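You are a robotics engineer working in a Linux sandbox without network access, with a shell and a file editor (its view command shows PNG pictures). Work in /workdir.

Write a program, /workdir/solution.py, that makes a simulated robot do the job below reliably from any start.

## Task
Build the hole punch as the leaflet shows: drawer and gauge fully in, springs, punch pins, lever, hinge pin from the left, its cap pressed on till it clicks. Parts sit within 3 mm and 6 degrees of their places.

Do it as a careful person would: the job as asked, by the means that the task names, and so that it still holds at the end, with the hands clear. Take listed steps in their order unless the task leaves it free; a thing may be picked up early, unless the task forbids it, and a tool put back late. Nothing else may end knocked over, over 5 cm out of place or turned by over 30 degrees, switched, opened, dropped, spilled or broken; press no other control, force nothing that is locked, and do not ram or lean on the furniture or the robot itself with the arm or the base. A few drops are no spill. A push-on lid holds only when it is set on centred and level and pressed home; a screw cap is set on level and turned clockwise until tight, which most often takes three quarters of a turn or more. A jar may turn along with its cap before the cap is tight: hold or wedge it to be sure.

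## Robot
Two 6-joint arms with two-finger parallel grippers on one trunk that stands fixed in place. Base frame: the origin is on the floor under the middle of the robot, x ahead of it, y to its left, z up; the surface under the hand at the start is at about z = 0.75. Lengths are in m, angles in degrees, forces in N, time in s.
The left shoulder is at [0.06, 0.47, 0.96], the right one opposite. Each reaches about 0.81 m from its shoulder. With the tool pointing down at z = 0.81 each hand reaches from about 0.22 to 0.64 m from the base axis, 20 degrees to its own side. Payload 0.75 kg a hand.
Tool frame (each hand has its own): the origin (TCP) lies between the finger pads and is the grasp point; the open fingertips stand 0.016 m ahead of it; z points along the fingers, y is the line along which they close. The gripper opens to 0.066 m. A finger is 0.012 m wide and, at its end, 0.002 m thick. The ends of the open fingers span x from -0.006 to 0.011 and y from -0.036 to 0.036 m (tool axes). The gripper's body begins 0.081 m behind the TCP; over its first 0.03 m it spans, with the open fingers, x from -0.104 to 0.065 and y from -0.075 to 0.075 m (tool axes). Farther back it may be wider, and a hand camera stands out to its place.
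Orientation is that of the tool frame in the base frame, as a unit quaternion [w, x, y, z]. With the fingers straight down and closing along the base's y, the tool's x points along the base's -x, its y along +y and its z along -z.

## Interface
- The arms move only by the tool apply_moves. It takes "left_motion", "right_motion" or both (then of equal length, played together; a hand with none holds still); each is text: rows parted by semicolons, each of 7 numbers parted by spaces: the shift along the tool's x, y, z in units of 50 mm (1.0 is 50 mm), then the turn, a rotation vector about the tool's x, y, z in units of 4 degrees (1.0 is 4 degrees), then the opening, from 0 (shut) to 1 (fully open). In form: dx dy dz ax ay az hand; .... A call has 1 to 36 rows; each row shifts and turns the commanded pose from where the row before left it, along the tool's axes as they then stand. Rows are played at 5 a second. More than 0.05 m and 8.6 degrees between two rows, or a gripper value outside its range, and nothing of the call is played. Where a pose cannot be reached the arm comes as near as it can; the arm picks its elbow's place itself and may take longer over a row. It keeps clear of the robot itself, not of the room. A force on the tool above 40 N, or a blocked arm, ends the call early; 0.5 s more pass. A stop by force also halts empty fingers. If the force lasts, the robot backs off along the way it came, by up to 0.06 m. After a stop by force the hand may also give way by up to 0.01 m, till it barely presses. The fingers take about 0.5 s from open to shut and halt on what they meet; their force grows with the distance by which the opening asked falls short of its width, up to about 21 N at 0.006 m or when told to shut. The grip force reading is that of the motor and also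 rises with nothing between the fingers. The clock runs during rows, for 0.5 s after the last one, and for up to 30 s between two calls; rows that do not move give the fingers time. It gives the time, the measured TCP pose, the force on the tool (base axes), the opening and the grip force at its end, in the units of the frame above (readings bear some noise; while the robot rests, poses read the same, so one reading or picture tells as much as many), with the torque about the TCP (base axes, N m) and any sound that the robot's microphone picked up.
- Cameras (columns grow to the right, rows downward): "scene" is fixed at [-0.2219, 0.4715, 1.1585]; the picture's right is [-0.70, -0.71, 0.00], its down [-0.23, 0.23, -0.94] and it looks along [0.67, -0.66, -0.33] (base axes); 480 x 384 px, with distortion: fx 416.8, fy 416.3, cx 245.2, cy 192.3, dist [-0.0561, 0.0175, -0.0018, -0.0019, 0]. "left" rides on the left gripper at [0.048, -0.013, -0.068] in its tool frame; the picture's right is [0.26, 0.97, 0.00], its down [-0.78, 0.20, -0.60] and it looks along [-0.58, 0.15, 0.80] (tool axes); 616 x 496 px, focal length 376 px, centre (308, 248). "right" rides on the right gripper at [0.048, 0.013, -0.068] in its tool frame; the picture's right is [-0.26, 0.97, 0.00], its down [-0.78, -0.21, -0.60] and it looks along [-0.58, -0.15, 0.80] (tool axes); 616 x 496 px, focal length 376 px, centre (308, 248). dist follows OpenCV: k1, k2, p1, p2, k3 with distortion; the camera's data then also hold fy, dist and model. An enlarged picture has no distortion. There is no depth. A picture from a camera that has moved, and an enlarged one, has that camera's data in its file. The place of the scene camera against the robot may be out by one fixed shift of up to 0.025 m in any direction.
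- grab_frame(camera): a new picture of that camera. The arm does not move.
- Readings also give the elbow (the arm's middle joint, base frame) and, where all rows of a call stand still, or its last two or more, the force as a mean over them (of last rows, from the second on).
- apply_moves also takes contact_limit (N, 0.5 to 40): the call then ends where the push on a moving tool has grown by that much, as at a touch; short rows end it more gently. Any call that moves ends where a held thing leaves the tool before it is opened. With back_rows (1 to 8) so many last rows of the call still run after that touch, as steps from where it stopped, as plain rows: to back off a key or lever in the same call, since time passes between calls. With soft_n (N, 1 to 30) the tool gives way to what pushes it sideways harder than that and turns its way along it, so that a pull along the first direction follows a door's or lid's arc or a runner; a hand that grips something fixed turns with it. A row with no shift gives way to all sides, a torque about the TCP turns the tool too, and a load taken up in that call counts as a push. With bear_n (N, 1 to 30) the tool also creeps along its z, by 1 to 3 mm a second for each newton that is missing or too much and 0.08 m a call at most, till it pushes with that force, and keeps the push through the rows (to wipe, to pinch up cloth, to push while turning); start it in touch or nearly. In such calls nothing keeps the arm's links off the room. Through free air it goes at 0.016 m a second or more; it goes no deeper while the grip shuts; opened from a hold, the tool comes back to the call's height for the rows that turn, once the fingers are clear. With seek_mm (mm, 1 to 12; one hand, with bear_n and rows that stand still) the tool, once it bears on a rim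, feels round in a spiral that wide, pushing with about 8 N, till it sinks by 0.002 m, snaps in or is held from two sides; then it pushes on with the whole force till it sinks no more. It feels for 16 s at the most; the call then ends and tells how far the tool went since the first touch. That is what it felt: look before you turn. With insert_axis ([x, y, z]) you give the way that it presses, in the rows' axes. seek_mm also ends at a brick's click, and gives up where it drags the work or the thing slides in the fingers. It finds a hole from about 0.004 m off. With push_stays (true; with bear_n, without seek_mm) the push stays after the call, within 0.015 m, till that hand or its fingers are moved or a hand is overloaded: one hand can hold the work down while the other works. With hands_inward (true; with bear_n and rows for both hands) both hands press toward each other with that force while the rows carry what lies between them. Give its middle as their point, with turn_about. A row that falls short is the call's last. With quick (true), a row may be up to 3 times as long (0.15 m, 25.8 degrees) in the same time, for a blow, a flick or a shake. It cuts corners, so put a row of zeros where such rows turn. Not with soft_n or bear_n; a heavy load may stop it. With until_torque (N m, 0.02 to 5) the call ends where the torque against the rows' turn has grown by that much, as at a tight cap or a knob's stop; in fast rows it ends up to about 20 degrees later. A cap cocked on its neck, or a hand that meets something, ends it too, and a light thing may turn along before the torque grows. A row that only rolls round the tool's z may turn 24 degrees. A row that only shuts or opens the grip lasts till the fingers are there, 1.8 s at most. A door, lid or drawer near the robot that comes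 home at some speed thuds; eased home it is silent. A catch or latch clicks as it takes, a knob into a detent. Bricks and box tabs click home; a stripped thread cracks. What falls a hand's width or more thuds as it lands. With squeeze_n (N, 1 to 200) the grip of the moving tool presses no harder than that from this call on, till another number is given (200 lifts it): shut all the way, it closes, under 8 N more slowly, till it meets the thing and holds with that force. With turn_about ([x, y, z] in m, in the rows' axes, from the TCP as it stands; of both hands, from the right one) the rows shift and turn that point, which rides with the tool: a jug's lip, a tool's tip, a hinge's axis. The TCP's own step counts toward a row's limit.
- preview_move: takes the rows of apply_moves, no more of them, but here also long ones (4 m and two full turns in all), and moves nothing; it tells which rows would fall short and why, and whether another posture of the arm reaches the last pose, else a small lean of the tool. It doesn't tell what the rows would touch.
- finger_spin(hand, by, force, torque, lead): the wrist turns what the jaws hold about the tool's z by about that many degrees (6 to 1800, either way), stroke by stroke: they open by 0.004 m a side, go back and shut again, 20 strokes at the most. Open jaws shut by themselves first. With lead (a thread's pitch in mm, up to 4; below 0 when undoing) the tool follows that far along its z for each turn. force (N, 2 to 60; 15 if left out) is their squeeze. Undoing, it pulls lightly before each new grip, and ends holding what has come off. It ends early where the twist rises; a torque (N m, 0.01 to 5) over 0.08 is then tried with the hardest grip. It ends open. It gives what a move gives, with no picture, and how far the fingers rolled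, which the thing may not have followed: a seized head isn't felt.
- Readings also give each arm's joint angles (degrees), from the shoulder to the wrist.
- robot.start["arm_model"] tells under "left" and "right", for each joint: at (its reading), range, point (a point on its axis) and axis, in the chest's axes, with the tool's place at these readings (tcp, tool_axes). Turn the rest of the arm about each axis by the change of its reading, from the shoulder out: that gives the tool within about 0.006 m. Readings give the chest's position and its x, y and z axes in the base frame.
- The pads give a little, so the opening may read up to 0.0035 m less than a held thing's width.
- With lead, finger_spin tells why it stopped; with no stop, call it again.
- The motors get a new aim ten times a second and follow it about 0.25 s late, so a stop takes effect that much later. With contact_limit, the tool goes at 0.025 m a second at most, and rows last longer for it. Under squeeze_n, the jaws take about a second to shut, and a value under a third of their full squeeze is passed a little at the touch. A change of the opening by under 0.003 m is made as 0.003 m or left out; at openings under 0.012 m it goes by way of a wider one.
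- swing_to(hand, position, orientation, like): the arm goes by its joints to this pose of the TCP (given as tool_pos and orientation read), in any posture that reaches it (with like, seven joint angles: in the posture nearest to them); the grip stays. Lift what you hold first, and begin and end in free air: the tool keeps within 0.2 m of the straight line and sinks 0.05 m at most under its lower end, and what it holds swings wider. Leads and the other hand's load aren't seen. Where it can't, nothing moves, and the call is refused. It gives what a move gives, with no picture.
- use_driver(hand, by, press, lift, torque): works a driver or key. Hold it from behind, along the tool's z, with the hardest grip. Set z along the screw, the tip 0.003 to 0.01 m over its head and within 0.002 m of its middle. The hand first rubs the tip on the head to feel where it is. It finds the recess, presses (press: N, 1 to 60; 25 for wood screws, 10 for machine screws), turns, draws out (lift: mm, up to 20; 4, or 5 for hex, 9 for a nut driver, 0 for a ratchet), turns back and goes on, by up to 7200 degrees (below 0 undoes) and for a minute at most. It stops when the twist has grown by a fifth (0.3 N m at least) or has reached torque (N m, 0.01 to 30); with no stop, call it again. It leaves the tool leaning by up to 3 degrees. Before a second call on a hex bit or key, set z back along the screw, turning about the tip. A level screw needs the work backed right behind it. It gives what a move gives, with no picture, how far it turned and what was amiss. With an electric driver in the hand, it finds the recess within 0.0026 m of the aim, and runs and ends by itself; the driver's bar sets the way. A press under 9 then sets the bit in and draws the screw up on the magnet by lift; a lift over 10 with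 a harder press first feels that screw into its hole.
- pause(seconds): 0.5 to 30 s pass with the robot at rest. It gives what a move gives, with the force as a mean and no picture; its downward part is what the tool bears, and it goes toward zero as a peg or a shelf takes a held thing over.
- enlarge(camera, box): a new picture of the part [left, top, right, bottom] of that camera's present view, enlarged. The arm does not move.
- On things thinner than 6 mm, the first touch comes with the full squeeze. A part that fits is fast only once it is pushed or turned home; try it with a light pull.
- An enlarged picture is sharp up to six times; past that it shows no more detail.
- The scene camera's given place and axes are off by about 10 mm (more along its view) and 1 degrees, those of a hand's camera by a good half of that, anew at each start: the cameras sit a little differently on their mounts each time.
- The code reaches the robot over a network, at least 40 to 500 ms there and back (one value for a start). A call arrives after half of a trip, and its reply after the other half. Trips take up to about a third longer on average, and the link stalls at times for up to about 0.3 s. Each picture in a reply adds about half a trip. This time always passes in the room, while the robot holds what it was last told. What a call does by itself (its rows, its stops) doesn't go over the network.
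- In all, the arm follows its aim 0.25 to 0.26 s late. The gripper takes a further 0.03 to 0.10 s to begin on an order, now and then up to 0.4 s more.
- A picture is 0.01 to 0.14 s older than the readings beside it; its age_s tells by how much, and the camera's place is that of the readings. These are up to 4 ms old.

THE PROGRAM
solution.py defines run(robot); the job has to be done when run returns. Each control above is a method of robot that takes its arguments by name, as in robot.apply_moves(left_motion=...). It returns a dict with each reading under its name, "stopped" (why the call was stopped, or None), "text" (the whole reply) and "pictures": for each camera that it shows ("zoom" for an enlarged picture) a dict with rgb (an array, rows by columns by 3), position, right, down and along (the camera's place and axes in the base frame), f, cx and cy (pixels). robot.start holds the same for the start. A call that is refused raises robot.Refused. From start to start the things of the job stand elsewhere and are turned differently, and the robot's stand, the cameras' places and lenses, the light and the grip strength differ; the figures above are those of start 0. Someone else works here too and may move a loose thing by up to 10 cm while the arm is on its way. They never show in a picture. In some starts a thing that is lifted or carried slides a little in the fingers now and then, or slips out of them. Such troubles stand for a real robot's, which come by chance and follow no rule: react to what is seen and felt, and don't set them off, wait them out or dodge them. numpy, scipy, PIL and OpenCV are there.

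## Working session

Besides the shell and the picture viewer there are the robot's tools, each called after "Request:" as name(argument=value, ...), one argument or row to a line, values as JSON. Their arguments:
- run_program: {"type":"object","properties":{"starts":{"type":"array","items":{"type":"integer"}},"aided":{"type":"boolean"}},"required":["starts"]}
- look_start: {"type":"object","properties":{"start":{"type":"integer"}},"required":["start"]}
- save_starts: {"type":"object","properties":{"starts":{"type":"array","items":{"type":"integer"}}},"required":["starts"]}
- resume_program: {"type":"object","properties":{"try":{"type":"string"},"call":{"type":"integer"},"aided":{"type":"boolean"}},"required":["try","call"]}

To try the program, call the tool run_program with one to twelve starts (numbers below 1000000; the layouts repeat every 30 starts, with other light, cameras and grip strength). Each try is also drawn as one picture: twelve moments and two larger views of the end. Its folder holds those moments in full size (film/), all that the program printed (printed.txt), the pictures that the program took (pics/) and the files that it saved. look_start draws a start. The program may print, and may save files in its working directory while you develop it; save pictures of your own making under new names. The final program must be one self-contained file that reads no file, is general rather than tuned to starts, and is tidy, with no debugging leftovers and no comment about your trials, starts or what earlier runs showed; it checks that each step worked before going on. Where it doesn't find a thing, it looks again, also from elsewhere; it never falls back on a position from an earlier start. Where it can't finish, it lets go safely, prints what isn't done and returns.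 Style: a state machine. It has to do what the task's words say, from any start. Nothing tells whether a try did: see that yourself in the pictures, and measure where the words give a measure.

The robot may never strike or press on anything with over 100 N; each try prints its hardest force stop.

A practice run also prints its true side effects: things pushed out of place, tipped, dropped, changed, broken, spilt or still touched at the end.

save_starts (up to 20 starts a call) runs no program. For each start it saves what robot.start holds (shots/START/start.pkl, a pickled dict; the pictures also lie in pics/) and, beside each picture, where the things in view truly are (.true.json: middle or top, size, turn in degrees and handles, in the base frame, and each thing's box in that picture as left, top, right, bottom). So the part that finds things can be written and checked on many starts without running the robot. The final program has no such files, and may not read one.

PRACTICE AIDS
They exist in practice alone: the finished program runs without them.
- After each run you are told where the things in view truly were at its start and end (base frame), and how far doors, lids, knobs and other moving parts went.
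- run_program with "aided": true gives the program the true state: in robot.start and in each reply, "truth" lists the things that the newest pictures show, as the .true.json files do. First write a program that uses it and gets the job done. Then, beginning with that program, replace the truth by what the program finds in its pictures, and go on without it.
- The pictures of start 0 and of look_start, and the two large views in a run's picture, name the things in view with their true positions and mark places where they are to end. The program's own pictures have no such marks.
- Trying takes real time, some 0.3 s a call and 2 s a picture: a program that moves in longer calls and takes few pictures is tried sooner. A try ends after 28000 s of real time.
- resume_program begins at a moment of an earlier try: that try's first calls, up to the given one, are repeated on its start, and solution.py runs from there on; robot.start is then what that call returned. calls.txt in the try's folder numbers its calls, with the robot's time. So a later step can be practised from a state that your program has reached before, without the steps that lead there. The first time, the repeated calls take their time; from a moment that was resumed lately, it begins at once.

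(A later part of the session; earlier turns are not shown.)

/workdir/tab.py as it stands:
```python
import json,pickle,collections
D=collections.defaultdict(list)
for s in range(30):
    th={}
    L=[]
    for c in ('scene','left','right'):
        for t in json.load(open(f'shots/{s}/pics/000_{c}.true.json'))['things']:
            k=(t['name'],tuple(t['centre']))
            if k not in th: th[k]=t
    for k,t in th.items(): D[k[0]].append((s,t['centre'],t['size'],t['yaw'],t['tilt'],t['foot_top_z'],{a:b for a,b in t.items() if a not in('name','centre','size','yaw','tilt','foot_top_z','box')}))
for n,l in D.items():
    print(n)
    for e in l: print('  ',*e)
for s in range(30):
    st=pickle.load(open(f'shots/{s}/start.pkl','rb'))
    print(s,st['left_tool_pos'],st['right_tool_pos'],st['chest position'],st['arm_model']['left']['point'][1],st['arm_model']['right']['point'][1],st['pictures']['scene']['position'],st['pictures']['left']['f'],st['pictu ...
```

```bash
cd /workdir; sed -i "s/t\['size'\],t\['yaw'\],t\['tilt'\],t\['foot_top_z'\]/t.get('size'),t.get('yaw'),t.get('tilt'),t.get('foot_top_z')/" tab.py; python3 tab.py | sed 's/ {}//' > tab.txt; grep -v '^  ' tab.txt | head -30;  awk '/^[a-z]/{n=$0} {if (n ~ /drawer|gauge|lever|base|hinge|cap/) print}' tab.txt | cut -c1-110
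```

```text
chip drawer
paper gauge
return spring
punch pin
punch lever
hinge pin
pin cap
punch base
punch parts board
punch leaflet
index card
stationery drawer
0 [0.3287, 0.1302, 0.9809] [0.3015, -0.185, 1.0923] [0.0001, -0.0001, 0.96] [0.06, 0.47, 0.0] [0.06, -0.47, 0.0] [-0.2219  0.4715  1.1585] 376.0 376.0
1 [0.3454, 0.0744, 1.0297] [0.3008, -0.1861, 1.0801] [0.0002, 0.0001, 0.9599] [0.06, 0.47, 0.0] [0.06, -0.47, 0.0] [-0.2372  0.5519  1.2803] 376.0 376.0
2 [0.3082, 0.1733, 1.0561] [0.3257, -0.1366, 1.0515] [-0.0001, -0.0002, 0.9601] [0.06, 0.47, 0.0] [0.06, -0.47, 0.0] [ 0.1546 -0.666   1.2387] 376.0 376.0
3 [0.3441, 0.0772, 0.9795] [0.3769, -0.1786, 0.9814] [0.0, 0.0, 0.9599] [0.06, 0.47, 0.0] [0.06, -0.47, 0.0] [ 0.1717 -0.8337  1.0748] 376.0 376.0
4 [0.2678, 0.1107, 1.0702] [0.3139, -0.163, 1.0641] [0.0, 0.0002, 0.9599] [0.06, 0.47, 0.0] [0.06, -0.47, 0.0] [-0.232   0.4544  1.1847] 376.0 376.0
5 [0.3506, 0.0349, 1.0053] [0.3086, -0.2824, 1.0809] [0.0001, -0.0001, 0.9599] [0.06, 0.47, 0.0] [0.06, -0.47, 0.0] [0.1056 0.6601 1.1718] 376.0 376.0
6 [0.3476, 0.0613, 1.0148] [0.3445, -0.2877, 1.1123] [-0.0002, 0.0001, 0.96] [0.06, 0.47, 0.0] [0.06, -0.47, 0.0] [-0.2772  0.3816  1.1008] 376.0 376.0
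7 [0.3264, 0.1355, 1.054] [0.3152, -0.1606, 1.0344] [0.0, 0.0001, 0.96] [0.06, 0.47, 0.0] [0.06, -0.47, 0.0] [0.1419 0.6918 1.2679] 376.0 376.0
8 [0.3472, 0.0622, 0.9796] [0.3969, -0.2688, 1.009] [0.0001, 0.0001, 0.9601] [0.06, 0.47, 0.0] [0.06, -0.47, 0.0] [-0.2013  0.5523  1.2464] 376.0 376.0
9 [0.3149, 0.1612, 1.0346] [0.3389, -0.0977, 1.0083] [0.0001, 0.0001, 0.9598] [0.06, 0.47, 0.0] [0.06, -0.47, 0.0] [ 0.1773 -0.7152  1.1206] 376.0 376.0
10 [0.394, 0.2147, 0.9814] [0.31, -0.1706, 1.0715] [0.0002, 0.0001, 0.9603] [0.06, 0.47, 0.0] [0.06, -0.47, 0.0] [0.136  0.7124 1.2145] 376.0 376.0
11 [0.349, 0.0465, 0.9795] [0.3915, -0.3107, 1.0364] [0.0001, 0.0, 0.9602] [0.06, 0.47, 0.0] [0.06, -0.47, 0.0] [ 0.0474 -0.8314  1.2616] 376.0 376.0
12 [0.3411, 0.0906, 0.9803] [0.3084, -0.1741, 1.0985] [-0.0, 0.0001, 0.96] [0.06, 0.47, 0.0] [0.06, -0.47, 0.0] [0.0359 0.7233 1.1588] 376.0 376.0
13 [0.3294, 0.1285, 0.9815] [0.2968, -0.1927, 1.1061] [-0.0, 0.0001, 0.96] [0.06, 0.47, 0.0] [0.06, -0.47, 0.0] [ 0.0735 -0.7777  1.2159] 376.0 376.0
14 [0.3433, 0.0834, 1.0324] [0.3106, -0.1696, 1.0946] [-0.0, 0.0001, 0.9601] [0.06, 0.47, 0.0] [0.06, -0.47, 0.0] [0.1095 0.6947 1.1899] 376.0 376.0
15 [0.2823, 0.064, 1.0546] [0.402, -0.3564, 1.0396] [0.0001, -0.0002, 0.96] [0.06, 0.47, 0.0] [0.06, -0.47, 0.0] [-0.1971  0.4576  1.2711] 376.0 376.0
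16 [0.2652, 0.117, 1.065] [0.3714, -0.1895, 1.0157] [-0.0001, -0.0001, 0.96] [0.06, 0.47, 0.0] [0.06, -0.47, 0.0] [ 0.0799 -0.7543  1.1581] 376.0 376.0
17 [0.3699, 0.1942, 1.0107] [0.3363, -0.1057, 0.981] [-0.0001, 0.0, 0.9601] [0.06, 0.47, 0.0] [0.06, -0.47, 0.0] [0.1446 0.7379 1.1808] 376.0 376.0
chip drawer
   0 [0.339, -0.333, 0.771] [0.137, 0.036, 0.018] 48.0 0 [0.762, 0.78]
   1 [0.255, -0.311, 0.771] [0.137, 0.036, 0.018] -90.0 0 [0.762, 0.78]
   2 [0.382, -0.209, 0.771] [0.137, 0.036, 0.018] -61.0 0 [0.762, 0.78]
   3 [0.266, -0.257, 0.771] [0.137, 0.036, 0.018] -94.0 0 [0.762, 0.78]
   4 [0.344, -0.339, 0.771] [0.137, 0.036, 0.018] -109.0 0 [0.762, 0.78]
   5 [0.291, -0.4, 0.771] [0.137, 0.036, 0.018] -141.0 0 [0.762, 0.78]
   6 [0.342, -0.466, 0.768] [0.137, 0.036, 0.018] 121.0 8 [0.749, 0.787]
   7 [0.327, -0.325, 0.771] [0.137, 0.036, 0.018] -111.0 0 [0.762, 0.78]
   8 [0.292, -0.329, 0.771] [0.137, 0.036, 0.018] 149.0 0 [0.762, 0.78]
   9 [0.373, -0.203, 0.771] [0.137, 0.036, 0.018] 95.0 0 [0.762, 0.78]
   10 [0.296, -0.316, 0.771] [0.137, 0.036, 0.018] -93.0 0 [0.762, 0.78]
   11 [0.286, -0.41, 0.769] [0.137, 0.036, 0.018] -51.0 10 [0.749, 0.788]
   12 [0.251, -0.337, 0.771] [0.137, 0.036, 0.018] -96.0 0 [0.762, 0.78]
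   13 [0.297, -0.247, 0.771] [0.137, 0.036, 0.018] -112.0 0 [0.762, 0.78]
   14 [0.255, -0.311, 0.771] [0.137, 0.036, 0.018] -90.0 0 [0.762, 0.78]
   15 [0.286, -0.331, 0.771] [0.137, 0.036, 0.018] -81.0 0 [0.762, 0.78]
   16 [0.345, -0.304, 0.771] [0.137, 0.036, 0.018] 45.0 0 [0.762, 0.78]
   17 [0.355, -0.261, 0.771] [0.137, 0.036, 0.018] -90.0 0 [0.762, 0.78]
   18 [0.361, -0.147, 0.771] [0.137, 0.036, 0.018] 79.0 0 [0.762, 0.78]
   19 [0.305, -0.261, 0.771] [0.137, 0.036, 0.018] -90.0 0 [0.762, 0.78]
   20 [0.255, -0.361, 0.771] [0.137, 0.036, 0.018] -90.0 0 [0.762, 0.78]
   21 [0.253, -0.343, 0.771] [0.137, 0.036, 0.018] -90.0 0 [0.762, 0.78]
   22 [0.281, -0.408, 0.771] [0.137, 0.036, 0.018] 102.0 0 [0.762, 0.78]
   23 [0.275, -0.199, 0.771] [0.137, 0.036, 0.018] -107.0 0 [0.762, 0.78]
   24 [0.29, -0.234, 0.771] [0.137, 0.036, 0.018] 126.0 0 [0.762, 0.78]
   25 [0.255, -0.311, 0.771] [0.137, 0.036, 0.018] -90.0 0 [0.762, 0.78]
   26 [0.259, -0.482, 0.771] [0.137, 0.036, 0.018] -80.0 0 [0.762, 0.78]
   27 [0.291, -0.324, 0.771] [0.137, 0.036, 0.018] -127.0 0 [0.762, 0.78]
   28 [0.282, -0.301, 0.771] [0.137, 0.036, 0.018] -122.0 0 [0.762, 0.78]
   29 [0.274, -0.378, 0.771] [0.137, 0.036, 0.018] 66.0 0 [0.762, 0.78]
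paper gauge
   0 [0.293, 0.213, 0.773] [0.112, 0.018, 0.023] -90.0 0 [0.762, 0.785]
   1 [0.272, 0.27, 0.773] [0.112, 0.018, 0.023] 86.0 0 [0.762, 0.785]
   2 [0.356, 0.392, 0.775] [0.112, 0.018, 0.023] -115.0 14 [0.75, 0.799]
   3 [0.28, 0.324, 0.769] [0.112, 0.018, 0.023] 106.0 9 [0.749, 0.789]
   4 [0.293, 0.213, 0.773] [0.112, 0.018, 0.023] -90.0 0 [0.762, 0.785]
   5 [0.277, 0.187, 0.773] [0.112, 0.018, 0.023] 93.0 0 [0.762, 0.785]
   6 [0.293, 0.163, 0.773] [0.112, 0.018, 0.023] -90.0 0 [0.762, 0.785]
   7 [0.293, 0.263, 0.773] [0.112, 0.018, 0.023] -90.0 0 [0.762, 0.785]
   8 [0.24, 0.25, 0.773] [0.112, 0.018, 0.023] -91.0 12 [0.75, 0.795]
   9 [0.343, 0.313, 0.773] [0.112, 0.018, 0.023] -90.0 0 [0.762, 0.785]
   10 [0.299, 0.247, 0.773] [0.112, 0.018, 0.023] -77.0 0 [0.762, 0.785]
   11 [0.284, 0.192, 0.773] [0.112, 0.018, 0.023] -70.0 0 [0.762, 0.785]
   12 [0.271, 0.279, 0.773] [0.112, 0.018, 0.023] 108.0 0 [0.762, 0.785]
   13 [0.243, 0.213, 0.773] [0.112, 0.018, 0.023] -90.0 0 [0.762, 0.785]
   14 [0.264, 0.2, 0.773] [0.112, 0.018, 0.023] -90.0 0 [0.762, 0.785]
   15 [0.243, 0.163, 0.773] [0.112, 0.018, 0.023] -90.0 0 [0.762, 0.785]
   16 [0.293, 0.263, 0.773] [0.112, 0.018, 0.023] -90.0 0 [0.762, 0.785]
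   17 [0.343, 0.263, 0.773] [0.112, 0.018, 0.023] -90.0 0 [0.762, 0.785]
   18 [0.371, 0.407, 0.771] [0.112, 0.018, 0.023] -62.0 11 [0.75, 0.793]
   19 [0.322, 0.217, 0.773] [0.112, 0.018, 0.023] -60.0 0 [0.762, 0.785]
   20 [0.264, 0.161, 0.773] [0.112, 0.018, 0.023] -55.0 0 [0.762, 0.785]
   22 [0.269, 0.15, 0.773] [0.112, 0.018, 0.023] -90.0 0 [0.762, 0.785]
   23 [0.243, 0.263, 0.773] [0.112, 0.018, 0.023] -90.0 0 [0.762, 0.785]
   24 [0.243, 0.313, 0.773] [0.112, 0.018, 0.023] -90.0 0 [0.762, 0.785]
   25 [0.266, 0.277, 0.773] [0.112, 0.018, 0.023] -56.0 0 [0.762, 0.785]
   26 [0.268, 0.179, 0.773] [0.112, 0.018, 0.023] 129.0 0 [0.762, 0.785]
   27 [0.263, 0.195, 0.773] [0.112, 0.018, 0.023] 119.0 0 [0.762, 0.785]
   28 [0.243, 0.213, 0.773] [0.112, 0.018, 0.023] -90.0 0 [0.762, 0.785]
   29 [0.243, 0.213, 0.773] [0.112, 0.018, 0.023] -90.0 0 [0.762, 0.785]
punch lever
   0 [0.429, 0.225, 0.779] [0.103, 0.11, 0.018] -90.0 0 [0.77, 0.788]
   1 [0.379, 0.225, 0.779] [0.103, 0.11, 0.018] -90.0 0 [0.77, 0.788]
   2 [0.479, 0.325, 0.779] [0.103, 0.11, 0.018] -90.0 0 [0.77, 0.788]
   3 [0.379, 0.225, 0.779] [0.103, 0.11, 0.018] -90.0 0 [0.77, 0.788]
   4 [0.429, 0.225, 0.779] [0.103, 0.11, 0.018] -90.0 0 [0.77, 0.788]
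   5 [0.379, 0.125, 0.779] [0.103, 0.11, 0.018] -90.0 0 [0.77, 0.788]
   6 [0.429, 0.175, 0.779] [0.103, 0.11, 0.018] -90.0 0 [0.77, 0.788]
   7 [0.429, 0.275, 0.779] [0.103, 0.11, 0.018] -90.0 0 [0.77, 0.788]
   8 [0.379, 0.175, 0.779] [0.103, 0.11, 0.018] -90.0 0 [0.77, 0.788]
   9 [0.479, 0.325, 0.779] [0.103, 0.11, 0.018] -90.0 0 [0.77, 0.788]
   10 [0.429, 0.275, 0.779] [0.103, 0.11, 0.018] -90.0 0 [0.77, 0.788]
   11 [0.379, 0.225, 0.779] [0.103, 0.11, 0.018] -90.0 0 [0.77, 0.788]
   12 [0.379, 0.225, 0.779] [0.103, 0.11, 0.018] -90.0 0 [0.77, 0.788]
   13 [0.379, 0.225, 0.779] [0.103, 0.11, 0.018] -90.0 0 [0.77, 0.788]
   14 [0.379, 0.225, 0.779] [0.103, 0.11, 0.018] -90.0 0 [0.77, 0.788]
   15 [0.379, 0.175, 0.779] [0.103, 0.11, 0.018] -90.0 0 [0.77, 0.788]
   16 [0.429, 0.275, 0.779] [0.103, 0.11, 0.018] -90.0 0 [0.77, 0.788]
   17 [0.479, 0.275, 0.779] [0.103, 0.11, 0.018] -90.0 0 [0.77, 0.788]
   18 [0.479, 0.325, 0.779] [0.103, 0.11, 0.018] -90.0 0 [0.77, 0.788]
   19 [0.429, 0.275, 0.779] [0.103, 0.11, 0.018] -90.0 0 [0.77, 0.788]
   20 [0.379, 0.175, 0.779] [0.103, 0.11, 0.018] -90.0 0 [0.77, 0.788]
   21 [0.379, 0.175, 0.779] [0.103, 0.11, 0.018] -90.0 0 [0.77, 0.788]
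   22 [0.379, 0.125, 0.779] [0.103, 0.11, 0.018] -90.0 0 [0.77, 0.788]
   23 [0.379, 0.275, 0.779] [0.103, 0.11, 0.018] -90.0 0 [0.77, 0.788]
   24 [0.379, 0.325, 0.779] [0.103, 0.11, 0.018] -90.0 0 [0.77, 0.788]
   25 [0.379, 0.225, 0.779] [0.103, 0.11, 0.018] -90.0 0 [0.77, 0.788]
   26 [0.379, 0.125, 0.779] [0.103, 0.11, 0.018] -90.0 0 [0.77, 0.788]
   27 [0.379, 0.175, 0.779] [0.103, 0.11, 0.018] -90.0 0 [0.77, 0.788]
   28 [0.379, 0.225, 0.779] [0.103, 0.11, 0.018] -90.0 0 [0.77, 0.788]
   29 [0.379, 0.225, 0.779] [0.103, 0.11, 0.018] -90.0 0 [0.77, 0.788]
hinge pin
   0 [0.434, -0.316, 0.774] [0.012, 0.012, 0.136] 0.0 90 [0.767, 0.782]
   1 [0.385, -0.316, 0.774] [0.012, 0.012, 0.136] 0.0 90 [0.767, 0.782]
   2 [0.485, -0.216, 0.774] [0.012, 0.012, 0.136] 0.0 90 [0.767, 0.782]
   3 [0.384, -0.316, 0.774] [0.012, 0.012, 0.136] 0.0 90 [0.767, 0.782]
   4 [0.434, -0.316, 0.774] [0.012, 0.012, 0.136] 0.0 90 [0.767, 0.782]
   5 [0.384, -0.416, 0.774] [0.012, 0.012, 0.136] 0.0 90 [0.767, 0.782]
   6 [0.435, -0.366, 0.774] [0.012, 0.012, 0.136] 0.0 90 [0.767, 0.782]
   7 [0.434, -0.266, 0.774] [0.012, 0.012, 0.136] 0.0 90 [0.767, 0.782]
   8 [0.384, -0.366, 0.774] [0.012, 0.012, 0.136] 0.0 90 [0.767, 0.782]
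   9 [0.485, -0.216, 0.774] [0.012, 0.012, 0.136] 0.0 90 [0.767, 0.782]
   10 [0.434, -0.266, 0.774] [0.012, 0.012, 0.136] 0.0 90 [0.767, 0.782]
   11 [0.384, -0.316, 0.774] [0.012, 0.012, 0.136] 0.0 90 [0.767, 0.782]
   12 [0.384, -0.316, 0.774] [0.012, 0.012, 0.136] 0.0 90 [0.767, 0.782]
   13 [0.385, -0.316, 0.774] [0.012, 0.012, 0.136] 0.0 90 [0.767, 0.782]
   14 [0.384, -0.316, 0.774] [0.012, 0.012, 0.136] 0.0 90 [0.767, 0.782]
   15 [0.384, -0.366, 0.774] [0.012, 0.012, 0.136] 0.0 90 [0.767, 0.782]
   16 [0.435, -0.266, 0.774] [0.012, 0.012, 0.136] 0.0 90 [0.767, 0.782]
   17 [0.484, -0.266, 0.774] [0.012, 0.012, 0.136] 0.0 90 [0.767, 0.782]
   18 [0.484, -0.216, 0.774] [0.012, 0.012, 0.136] 0.0 90 [0.767, 0.782]
   19 [0.435, -0.266, 0.774] [0.012, 0.012, 0.136] 0.0 90 [0.767, 0.782]
   20 [0.385, -0.366, 0.774] [0.012, 0.012, 0.136] 0.0 90 [0.767, 0.782]
   21 [0.384, -0.366, 0.774] [0.012, 0.012, 0.136] 0.0 90 [0.767, 0.782]
   22 [0.385, -0.416, 0.774] [0.012, 0.012, 0.136] 0.0 90 [0.767, 0.782]
   23 [0.385, -0.266, 0.774] [0.012, 0.012, 0.136] 0.0 90 [0.767, 0.782]
   24 [0.384, -0.216, 0.774] [0.012, 0.012, 0.136] 0.0 90 [0.767, 0.782]
   25 [0.384, -0.316, 0.774] [0.012, 0.012, 0.136] 0.0 90 [0.767, 0.782]
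   26 [0.385, -0.416, 0.774] [0.012, 0.012, 0.136] 0.0 90 [0.767, 0.782]
   27 [0.385, -0.366, 0.774] [0.012, 0.012, 0.136] 0.0 90 [0.767, 0.782]
   28 [0.384, -0.316, 0.774] [0.012, 0.012, 0.136] 0.0 90 [0.767, 0.782]
   29 [0.384, -0.316, 0.774] [0.012, 0.012, 0.136] 0.0 90 [0.767, 0.782]
pin cap
   0 [0.49, -0.328, 0.774] [0.012, 0.012, 0.016] -157.0 90 [0.768, 0.78]
   1 [0.44, -0.328, 0.774] [0.012, 0.012, 0.016] -157.0 90 [0.768, 0.78]
   2 [0.54, -0.228, 0.774] [0.012, 0.012, 0.016] -157.0 90 [0.768, 0.78]
   3 [0.44, -0.328, 0.774] [0.012, 0.012, 0.016] -157.0 90 [0.768, 0.78]
   4 [0.49, -0.328, 0.774] [0.012, 0.012, 0.016] -157.0 90 [0.768, 0.78]
   5 [0.44, -0.428, 0.774] [0.012, 0.012, 0.016] -157.0 90 [0.768, 0.78]
   6 [0.49, -0.378, 0.774] [0.012, 0.012, 0.016] -157.0 90 [0.768, 0.78]
   7 [0.49, -0.278, 0.774] [0.012, 0.012, 0.016] -157.0 90 [0.768, 0.78]
   8 [0.44, -0.378, 0.774] [0.012, 0.012, 0.016] -157.0 90 [0.768, 0.78]
   9 [0.54, -0.228, 0.774] [0.012, 0.012, 0.016] -157.0 90 [0.768, 0.78]
   10 [0.49, -0.278, 0.774] [0.012, 0.012, 0.016] -157.0 90 [0.768, 0.78]
   11 [0.44, -0.328, 0.774] [0.012, 0.012, 0.016] -157.0 90 [0.768, 0.78]
   12 [0.44, -0.328, 0.774] [0.012, 0.012, 0.016] -157.0 90 [0.768, 0.78]
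   13 [0.44, -0.328, 0.774] [0.012, 0.012, 0.016] -157.0 90 [0.768, 0.78]
   14 [0.44, -0.328, 0.774] [0.012, 0.012, 0.016] -157.0 90 [0.768, 0.78]
   15 [0.44, -0.378, 0.774] [0.012, 0.012, 0.016] -157.0 90 [0.768, 0.78]
   16 [0.49, -0.278, 0.774] [0.012, 0.012, 0.016] -157.0 90 [0.768, 0.78]
   17 [0.54, -0.278, 0.774] [0.012, 0.012, 0.016] -157.0 90 [0.768, 0.78]
   18 [0.54, -0.228, 0.774] [0.012, 0.012, 0.016] -157.0 90 [0.768, 0.78]
   19 [0.49, -0.278, 0.774] [0.012, 0.012, 0.016] -157.0 90 [0.768, 0.78]
   20 [0.44, -0.378, 0.774] [0.012, 0.012, 0.016] -157.0 90 [0.768, 0.78]
   21 [0.44, -0.378, 0.774] [0.012, 0.012, 0.016] -157.0 90 [0.768, 0.78]
   22 [0.44, -0.428, 0.774] [0.012, 0.012, 0.016] -157.0 90 [0.768, 0.78]
   23 [0.44, -0.278, 0.774] [0.012, 0.012, 0.016] -157.0 90 [0.768, 0.78]
   24 [0.44, -0.228, 0.774] [0.012, 0.012, 0.016] -157.0 90 [0.768, 0.78]
   25 [0.44, -0.328, 0.774] [0.012, 0.012, 0.016] -157.0 90 [0.768, 0.78]
   26 [0.44, -0.428, 0.774] [0.012, 0.012, 0.016] -157.0 90 [0.768, 0.78]
   27 [0.44, -0.378, 0.774] [0.012, 0.012, 0.016] -157.0 90 [0.768, 0.78]
   28 [0.44, -0.328, 0.774] [0.012, 0.012, 0.016] -157.0 90 [0.768, 0.78]
   29 [0.44, -0.328, 0.774] [0.012, 0.012, 0.016] -157.0 90 [0.768, 0.78]
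punch base
   0 [0.375, -0.05, 0.806] [0.124, 0.116, 0.086] -90.0 0 [0.763, 0.849]
   1 [0.325, -0.05, 0.806] [0.124, 0.116, 0.086] -90.0 0 [0.763, 0.849]
   2 [0.425, 0.05, 0.806] [0.124, 0.116, 0.086] -90.0 0 [0.763, 0.849]
   3 [0.325, -0.05, 0.806] [0.124, 0.116, 0.086] -90.0 0 [0.763, 0.849]
   4 [0.375, -0.05, 0.806] [0.124, 0.116, 0.086] -90.0 0 [0.763, 0.849]
   5 [0.325, -0.15, 0.806] [0.124, 0.116, 0.086] -90.0 0 [0.763, 0.849]
   6 [0.375, -0.1, 0.806] [0.124, 0.116, 0.086] -90.0 0 [0.763, 0.849]
   7 [0.375, 0.0, 0.806] [0.124, 0.116, 0.086] -90.0 0 [0.763, 0.849]
   8 [0.325, -0.1, 0.806] [0.124, 0.116, 0.086] -90.0 0 [0.763, 0.849]
   9 [0.425, 0.05, 0.806] [0.124, 0.116, 0.086] -90.0 0 [0.763, 0.849]
   10 [0.375, 0.0, 0.806] [0.124, 0.116, 0.086] -90.0 0 [0.763, 0.849]
   11 [0.325, -0.05, 0.806] [0.124, 0.116, 0.086] -90.0 0 [0.763, 0.849]
   12 [0.325, -0.05, 0.806] [0.124, 0.116, 0.086] -90.0 0 [0.763, 0.849]
   13 [0.325, -0.05, 0.806] [0.124, 0.116, 0.086] -90.0 0 [0.763, 0.849]
   14 [0.325, -0.05, 0.806] [0.124, 0.116, 0.086] -90.0 0 [0.763, 0.849]
   15 [0.325, -0.1, 0.806] [0.124, 0.116, 0.086] -90.0 0 [0.763, 0.849]
   16 [0.375, 0.0, 0.806] [0.124, 0.116, 0.086] -90.0 0 [0.763, 0.849]
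   17 [0.425, 0.0, 0.806] [0.124, 0.116, 0.086] -90.0 0 [0.763, 0.849]
   18 [0.425, 0.05, 0.806] [0.124, 0.116, 0.086] -90.0 0 [0.763, 0.849]
   19 [0.375, 0.0, 0.806] [0.124, 0.116, 0.086] -90.0 0 [0.763, 0.849]
   20 [0.325, -0.1, 0.806] [0.124, 0.116, 0.086] -90.0 0 [0.763, 0.849]
   21 [0.325, -0.1, 0.806] [0.124, 0.116, 0.086] -90.0 0 [0.763, 0.849]
   22 [0.325, -0.15, 0.806] [0.124, 0.116, 0.086] -90.0 0 [0.763, 0.849]
   23 [0.325, 0.0, 0.806] [0.124, 0.116, 0.086] -90.0 0 [0.763, 0.849]
   24 [0.325, 0.05, 0.806] [0.124, 0.116, 0.086] -90.0 0 [0.763, 0.849]
   25 [0.325, -0.05, 0.806] [0.124, 0.116, 0.086] -90.0 0 [0.763, 0.849]
   26 [0.325, -0.15, 0.806] [0.124, 0.116, 0.086] -90.0 0 [0.763, 0.849]
   27 [0.325, -0.1, 0.806] [0.124, 0.116, 0.086] -90.0 0 [0.763, 0.849]
   28 [0.325, -0.05, 0.806] [0.124, 0.116, 0.086] -90.0 0 [0.763, 0.849]
   29 [0.325, -0.05, 0.806] [0.124, 0.116, 0.086] -90.0 0 [0.763, 0.849]
stationery drawer
   2 [0.414, 0.1, 0.637] None None None None {'handles': [[0.245, 0.1, 0.659]], 'moves': 'slides', 'axis': [-1
   7 [0.364, 0.05, 0.637] None None None None {'handles': [[0.195, 0.05, 0.659]], 'moves': 'slides', 'axis': [
   9 [0.414, 0.1, 0.637] None None None None {'handles': [[0.245, 0.1, 0.659]], 'moves': 'slides', 'axis': [-1
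   10 [0.364, 0.05, 0.637] None None None None {'handles': [[0.195, 0.05, 0.659]], 'moves': 'slides', 'axis': 
   16 [0.364, 0.05, 0.637] None None None None {'handles': [[0.195, 0.05, 0.659]], 'moves': 'slides', 'axis': 
   17 [0.414, 0.05, 0.637] None None None None {'handles': [[0.245, 0.05, 0.659]], 'moves': 'slides', 'axis': 
   18 [0.414, 0.1, 0.637] None None None None {'handles': [[0.245, 0.1, 0.659]], 'moves': 'slides', 'axis': [-
   19 [0.364, 0.05, 0.637] None None None None {'handles': [[0.195, 0.05, 0.659]], 'moves': 'slides', 'axis': 
0 [0.3287, 0.1302, 0.9809] [0.3015, -0.185, 1.0923] [0.0001, -0.0001, 0.96] [0.06, 0.47, 0.0] [0.06, -0.47, 0.
1 [0.3454, 0.0744, 1.0297] [0.3008, -0.1861, 1.0801] [0.0002, 0.0001, 0.9599] [0.06, 0.47, 0.0] [0.06, -0.47, 
2 [0.3082, 0.1733, 1.0561] [0.3257, -0.1366, 1.0515] [-0.0001, -0.0002, 0.9601] [0.06, 0.47, 0.0] [0.06, -0.47
3 [0.3441, 0.0772, 0.9795] [0.3769, -0.1786, 0.9814] [0.0, 0.0, 0.9599] [0.06, 0.47, 0.0] [0.06, -0.47, 0.0] [
4 [0.2678, 0.1107, 1.0702] [0.3139, -0.163, 1.0641] [0.0, 0.0002, 0.9599] [0.06, 0.47, 0.0] [0.06, -0.47, 0.0]
5 [0.3506, 0.0349, 1.0053] [0.3086, -0.2824, 1.0809] [0.0001, -0.0001, 0.9599] [0.06, 0.47, 0.0] [0.06, -0.47,
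6 [0.3476, 0.0613, 1.0148] [0.3445, -0.2877, 1.1123] [-0.0002, 0.0001, 0.96] [0.06, 0.47, 0.0] [0.06, -0.47, 0
7 [0.3264, 0.1355, 1.054] [0.3152, -0.1606, 1.0344] [0.0, 0.0001, 0.96] [0.06, 0.47, 0.0] [0.06, -0.47, 0.0] [
8 [0.3472, 0.0622, 0.9796] [0.3969, -0.2688, 1.009] [0.0001, 0.0001, 0.9601] [0.06, 0.47, 0.0] [0.06, -0.47, 0
9 [0.3149, 0.1612, 1.0346] [0.3389, -0.0977, 1.0083] [0.0001, 0.0001, 0.9598] [0.06, 0.47, 0.0] [0.06, -0.47, 
10 [0.394, 0.2147, 0.9814] [0.31, -0.1706, 1.0715] [0.0002, 0.0001, 0.9603] [0.06, 0.47, 0.0] [0.06, -0.47, 0.
11 [0.349, 0.0465, 0.9795] [0.3915, -0.3107, 1.0364] [0.0001, 0.0, 0.9602] [0.06, 0.47, 0.0] [0.06, -0.47, 0.0
12 [0.3411, 0.0906, 0.9803] [0.3084, -0.1741, 1.0985] [-0.0, 0.0001, 0.96] [0.06, 0.47, 0.0] [0.06, -0.47, 0.0
13 [0.3294, 0.1285, 0.9815] [0.2968, -0.1927, 1.1061] [-0.0, 0.0001, 0.96] [0.06, 0.47, 0.0] [0.06, -0.47, 0.0
14 [0.3433, 0.0834, 1.0324] [0.3106, -0.1696, 1.0946] [-0.0, 0.0001, 0.9601] [0.06, 0.47, 0.0] [0.06, -0.47, 0
15 [0.2823, 0.064, 1.0546] [0.402, -0.3564, 1.0396] [0.0001, -0.0002, 0.96] [0.06, 0.47, 0.0] [0.06, -0.47, 0.
16 [0.2652, 0.117, 1.065] [0.3714, -0.1895, 1.0157] [-0.0001, -0.0001, 0.96] [0.06, 0.47, 0.0] [0.06, -0.47, 0
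17 [0.3699, 0.1942, 1.0107] [0.3363, -0.1057, 0.981] [-0.0001, 0.0, 0.9601] [0.06, 0.47, 0.0] [0.06, -0.47, 0.
18 [0.3734, 0.1858, 0.9813] [0.3347, -0.1126, 0.9806] [-0.0001, -0.0002, 0.9599] [0.06, 0.47, 0.0] [0.06, -0.4
19 [0.3161, 0.1601, 1.0308] [0.2619, -0.1235, 1.0709] [-0.0001, 0.0001, 0.9599] [0.06, 0.47, 0.0] [0.06, -0.47
20 [0.3417, 0.0911, 1.0075] [0.4102, -0.3192, 1.0517] [-0.0001, 0.0, 0.9601] [0.06, 0.47, 0.0] [0.06, -0.47, 0
21 [0.3509, 0.0365, 1.01] [0.4183, -0.3722, 1.0732] [-0.0001, 0.0001, 0.9601] [0.06, 0.47, 0.0] [0.06, -0.47, 
22 [0.2874, -0.0093, 0.9782] [0.3944, -0.3437, 1.0201] [-0.0, 0.0001, 0.9601] [0.06, 0.47, 0.0] [0.06, -0.47, 
23 [0.3327, 0.1196, 0.9814] [0.2643, -0.1179, 1.0678] [-0.0001, -0.0, 0.9601] [0.06, 0.47, 0.0] [0.06, -0.47, 
24 [0.2624, 0.1231, 1.0678] [0.3334, -0.1144, 0.9809] [0.0, 0.0001, 0.96] [0.06, 0.47, 0.0] [0.06, -0.47, 0.0]
25 [0.2848, 0.0508, 1.0445] [0.3443, -0.2369, 1.094] [0.0, 0.0001, 0.9601] [0.06, 0.47, 0.0] [0.06, -0.47, 0.0
26 [0.3524, 0.0131, 0.9789] [0.2938, -0.3727, 1.0116] [-0.0001, 0.0001, 0.9599] [0.06, 0.47, 0.0] [0.06, -0.47
27 [0.3464, 0.0689, 1.0143] [0.3564, -0.3393, 1.0677] [-0.0001, 0.0001, 0.9598] [0.06, 0.47, 0.0] [0.06, -0.47
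28 [0.2819, 0.0639, 1.0558] [0.3541, -0.2213, 1.0552] [0.0, -0.0002, 0.96] [0.06, 0.47, 0.0] [0.06, -0.47, 0.0
29 [0.3463, 0.0675, 0.9798] [0.3517, -0.2248, 1.0317] [-0.0001, -0.0, 0.9601] [0.06, 0.47, 0.0] [0.06, -0.47, 
```

```bash
cd /workdir; cat > tab2.py <<'E'
import json,pickle,collections,numpy as np
for s in range(30):
    th={}
    for c in ('scene','left','right'):
        for t in json.load(open(f'shots/{s}/pics/000_{c}.true.json'))['things']:
            k=(t['name'],tuple(t['centre']))
            if k not in th: th[k]=t
    b=[np.array(k[1]) for k in th if k[0]=='punch base'][0]
    o=f'{s} base {b[:2]}'
    for k,t in th.items():
        if k[0] in('return spring','punch pin','punch leaflet'):
            r=np.round((np.array(k[1])-b)*1000).astype(int)
            o+=f" {k[0].split()[1][:3]}({r[0]},{r[1]}" + (f",t{t['tilt']}" if t['tilt'] else '')+(f",{t['yaw']}" if 'leaf' in k[0] else '')+')'
    print(o, set(k[0] for k in th)-{'return spring','punch pin','punch leaflet','punch base','chip drawer','paper gauge','punch lever','hinge pin','pin cap','punch parts board','index card','stationery drawer'} or '')
E
python3 tab2.py
python3 - <<'E'
from PIL import Image
for cam,(w,h) in (('scene',(480,384)),('left',(616,496)),('right',(616,496))):
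    W=Image.new('RGB',(480*4,384*3))
    for i,s in enumerate([2,3,5,6,8,9,11,13,18,22,24,26]):
        W.paste(Image.open(f'/workdir/shots/{s}/pics/000_{cam}.png').resize((480,384)),(480*(i%4),384*(i//4)))
    W.save(f'/workdir/pics/m_{cam}.png')
E
```

```text
0 base [ 0.375 -0.05 ] spr(117,91) pin(117,-53) spr(105,175) pin(133,-127) lea(288,-12,-88.0) 
1 base [ 0.325 -0.05 ] spr(93,93) pin(146,-74) spr(140,213) pin(94,-168) lea(271,-19,-90.0) 
2 base [0.425 0.05 ] spr(118,86) pin(137,-106) spr(140,147) pin(90,-140) 
3 base [ 0.325 -0.05 ] spr(105,110) pin(147,-145) spr(119,163) pin(112,-175) lea(280,-19,-87.0) 
4 base [ 0.375 -0.05 ] spr(112,81) pin(116,-61) spr(141,210) pin(98,-164) lea(279,-26,-90.0) 
5 base [ 0.325 -0.15 ] spr(144,113) pin(114,-72) spr(111,200) pin(112,-175) lea(278,20,-90.0) 
6 base [ 0.375 -0.1  ] spr(144,139) pin(126,-77) spr(105,175) pin(95,-116) lea(288,-31,-85.0) 
7 base [0.375 0.   ] spr(125,71) pin(112,-125) spr(122,201) pin(85,-158) lea(284,17,-92.0) 
8 base [ 0.325 -0.1  ] spr(92,98) pin(128,-69) spr(120,161) pin(112,-175) lea(278,-23,-92.0) 
9 base [0.425 0.05 ] spr(80,94) pin(105,-65) spr(131,151) pin(112,-175) lea(280,29,-90.0) 
10 base [0.375 0.   ] spr(125,98) pin(142,-89) spr(135,206) pin(97,-148) lea(288,21,-94.0) 
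11 base [ 0.325 -0.05 ] spr(124,67) pin(86,-53) spr(122,169) pin(141,-174) lea(276,14,-90.0) 
12 base [ 0.325 -0.05 ] spr(103,69) pin(120,-41) spr(125,138) pin(86,-103) lea(286,25,-93.0) 
13 base [ 0.325 -0.05 ] spr(76,107) pin(130,-97) spr(105,175) pin(112,-175) lea(281,-13,-91.0) 
14 base [ 0.325 -0.05 ] spr(109,98) pin(147,-73) spr(134,182) pin(98,-160) lea(288,-23,-95.0) 
15 base [ 0.325 -0.1  ] spr(131,90) pin(101,-60) spr(137,207) pin(95,-184) lea(282,-9,-91.0) 
16 base [0.375 0.   ] spr(105,83) pin(102,-70) spr(131,193) pin(112,-175) lea(284,-13,-91.0) 
17 base [0.425 0.   ] spr(138,172) pin(107,-73) spr(131,207) pin(112,-175) lea(278,-16,-89.0) 
18 base [0.425 0.05 ] spr(134,118) pin(107,-70) spr(136,174) pin(92,-168,t51) lea(279,12,-88.0) 
19 base [0.375 0.   ] spr(120,122) pin(113,-36) spr(124,197) pin(112,-175) lea(286,4,-94.0) 
20 base [ 0.325 -0.1  ] spr(142,148) pin(139,-87) spr(91,202) pin(93,-129) lea(270,0,-90.0) 
21 base [ 0.325 -0.1  ] spr(134,101) pin(99,-91) spr(77,173) pin(112,-175) lea(280,4,-92.0) 
22 base [ 0.325 -0.15 ] spr(112,87) pin(87,-101) spr(136,183) pin(112,-175) lea(273,2,-89.0) 
23 base [0.325 0.   ] spr(136,95) pin(125,-84) spr(145,175) pin(96,-160) lea(289,-24,-85.0) 
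24 base [0.325 0.05 ] spr(75,126) pin(106,-101) spr(125,142) pin(112,-175) lea(282,-25,-90.0) 
25 base [ 0.325 -0.05 ] spr(79,96) pin(147,-56) spr(89,131) pin(98,-168) lea(272,11,-90.0) 
26 base [ 0.325 -0.15 ] spr(123,65) pin(108,-33) spr(105,175) pin(138,-160) lea(277,-48,-89.0) 
27 base [ 0.325 -0.1  ] spr(78,86,t8) pin(125,-36) spr(104,108) pin(112,-175) lea(287,14,-87.0) 
28 base [ 0.325 -0.05 ] spr(118,83) pin(112,-125) spr(115,200) pin(112,-175) lea(276,-26,-92.0) 
29 base [ 0.325 -0.05 ] spr(131,82) pin(112,-125) spr(82,189) pin(112,-175) lea(275,-13,-89.0) 
```

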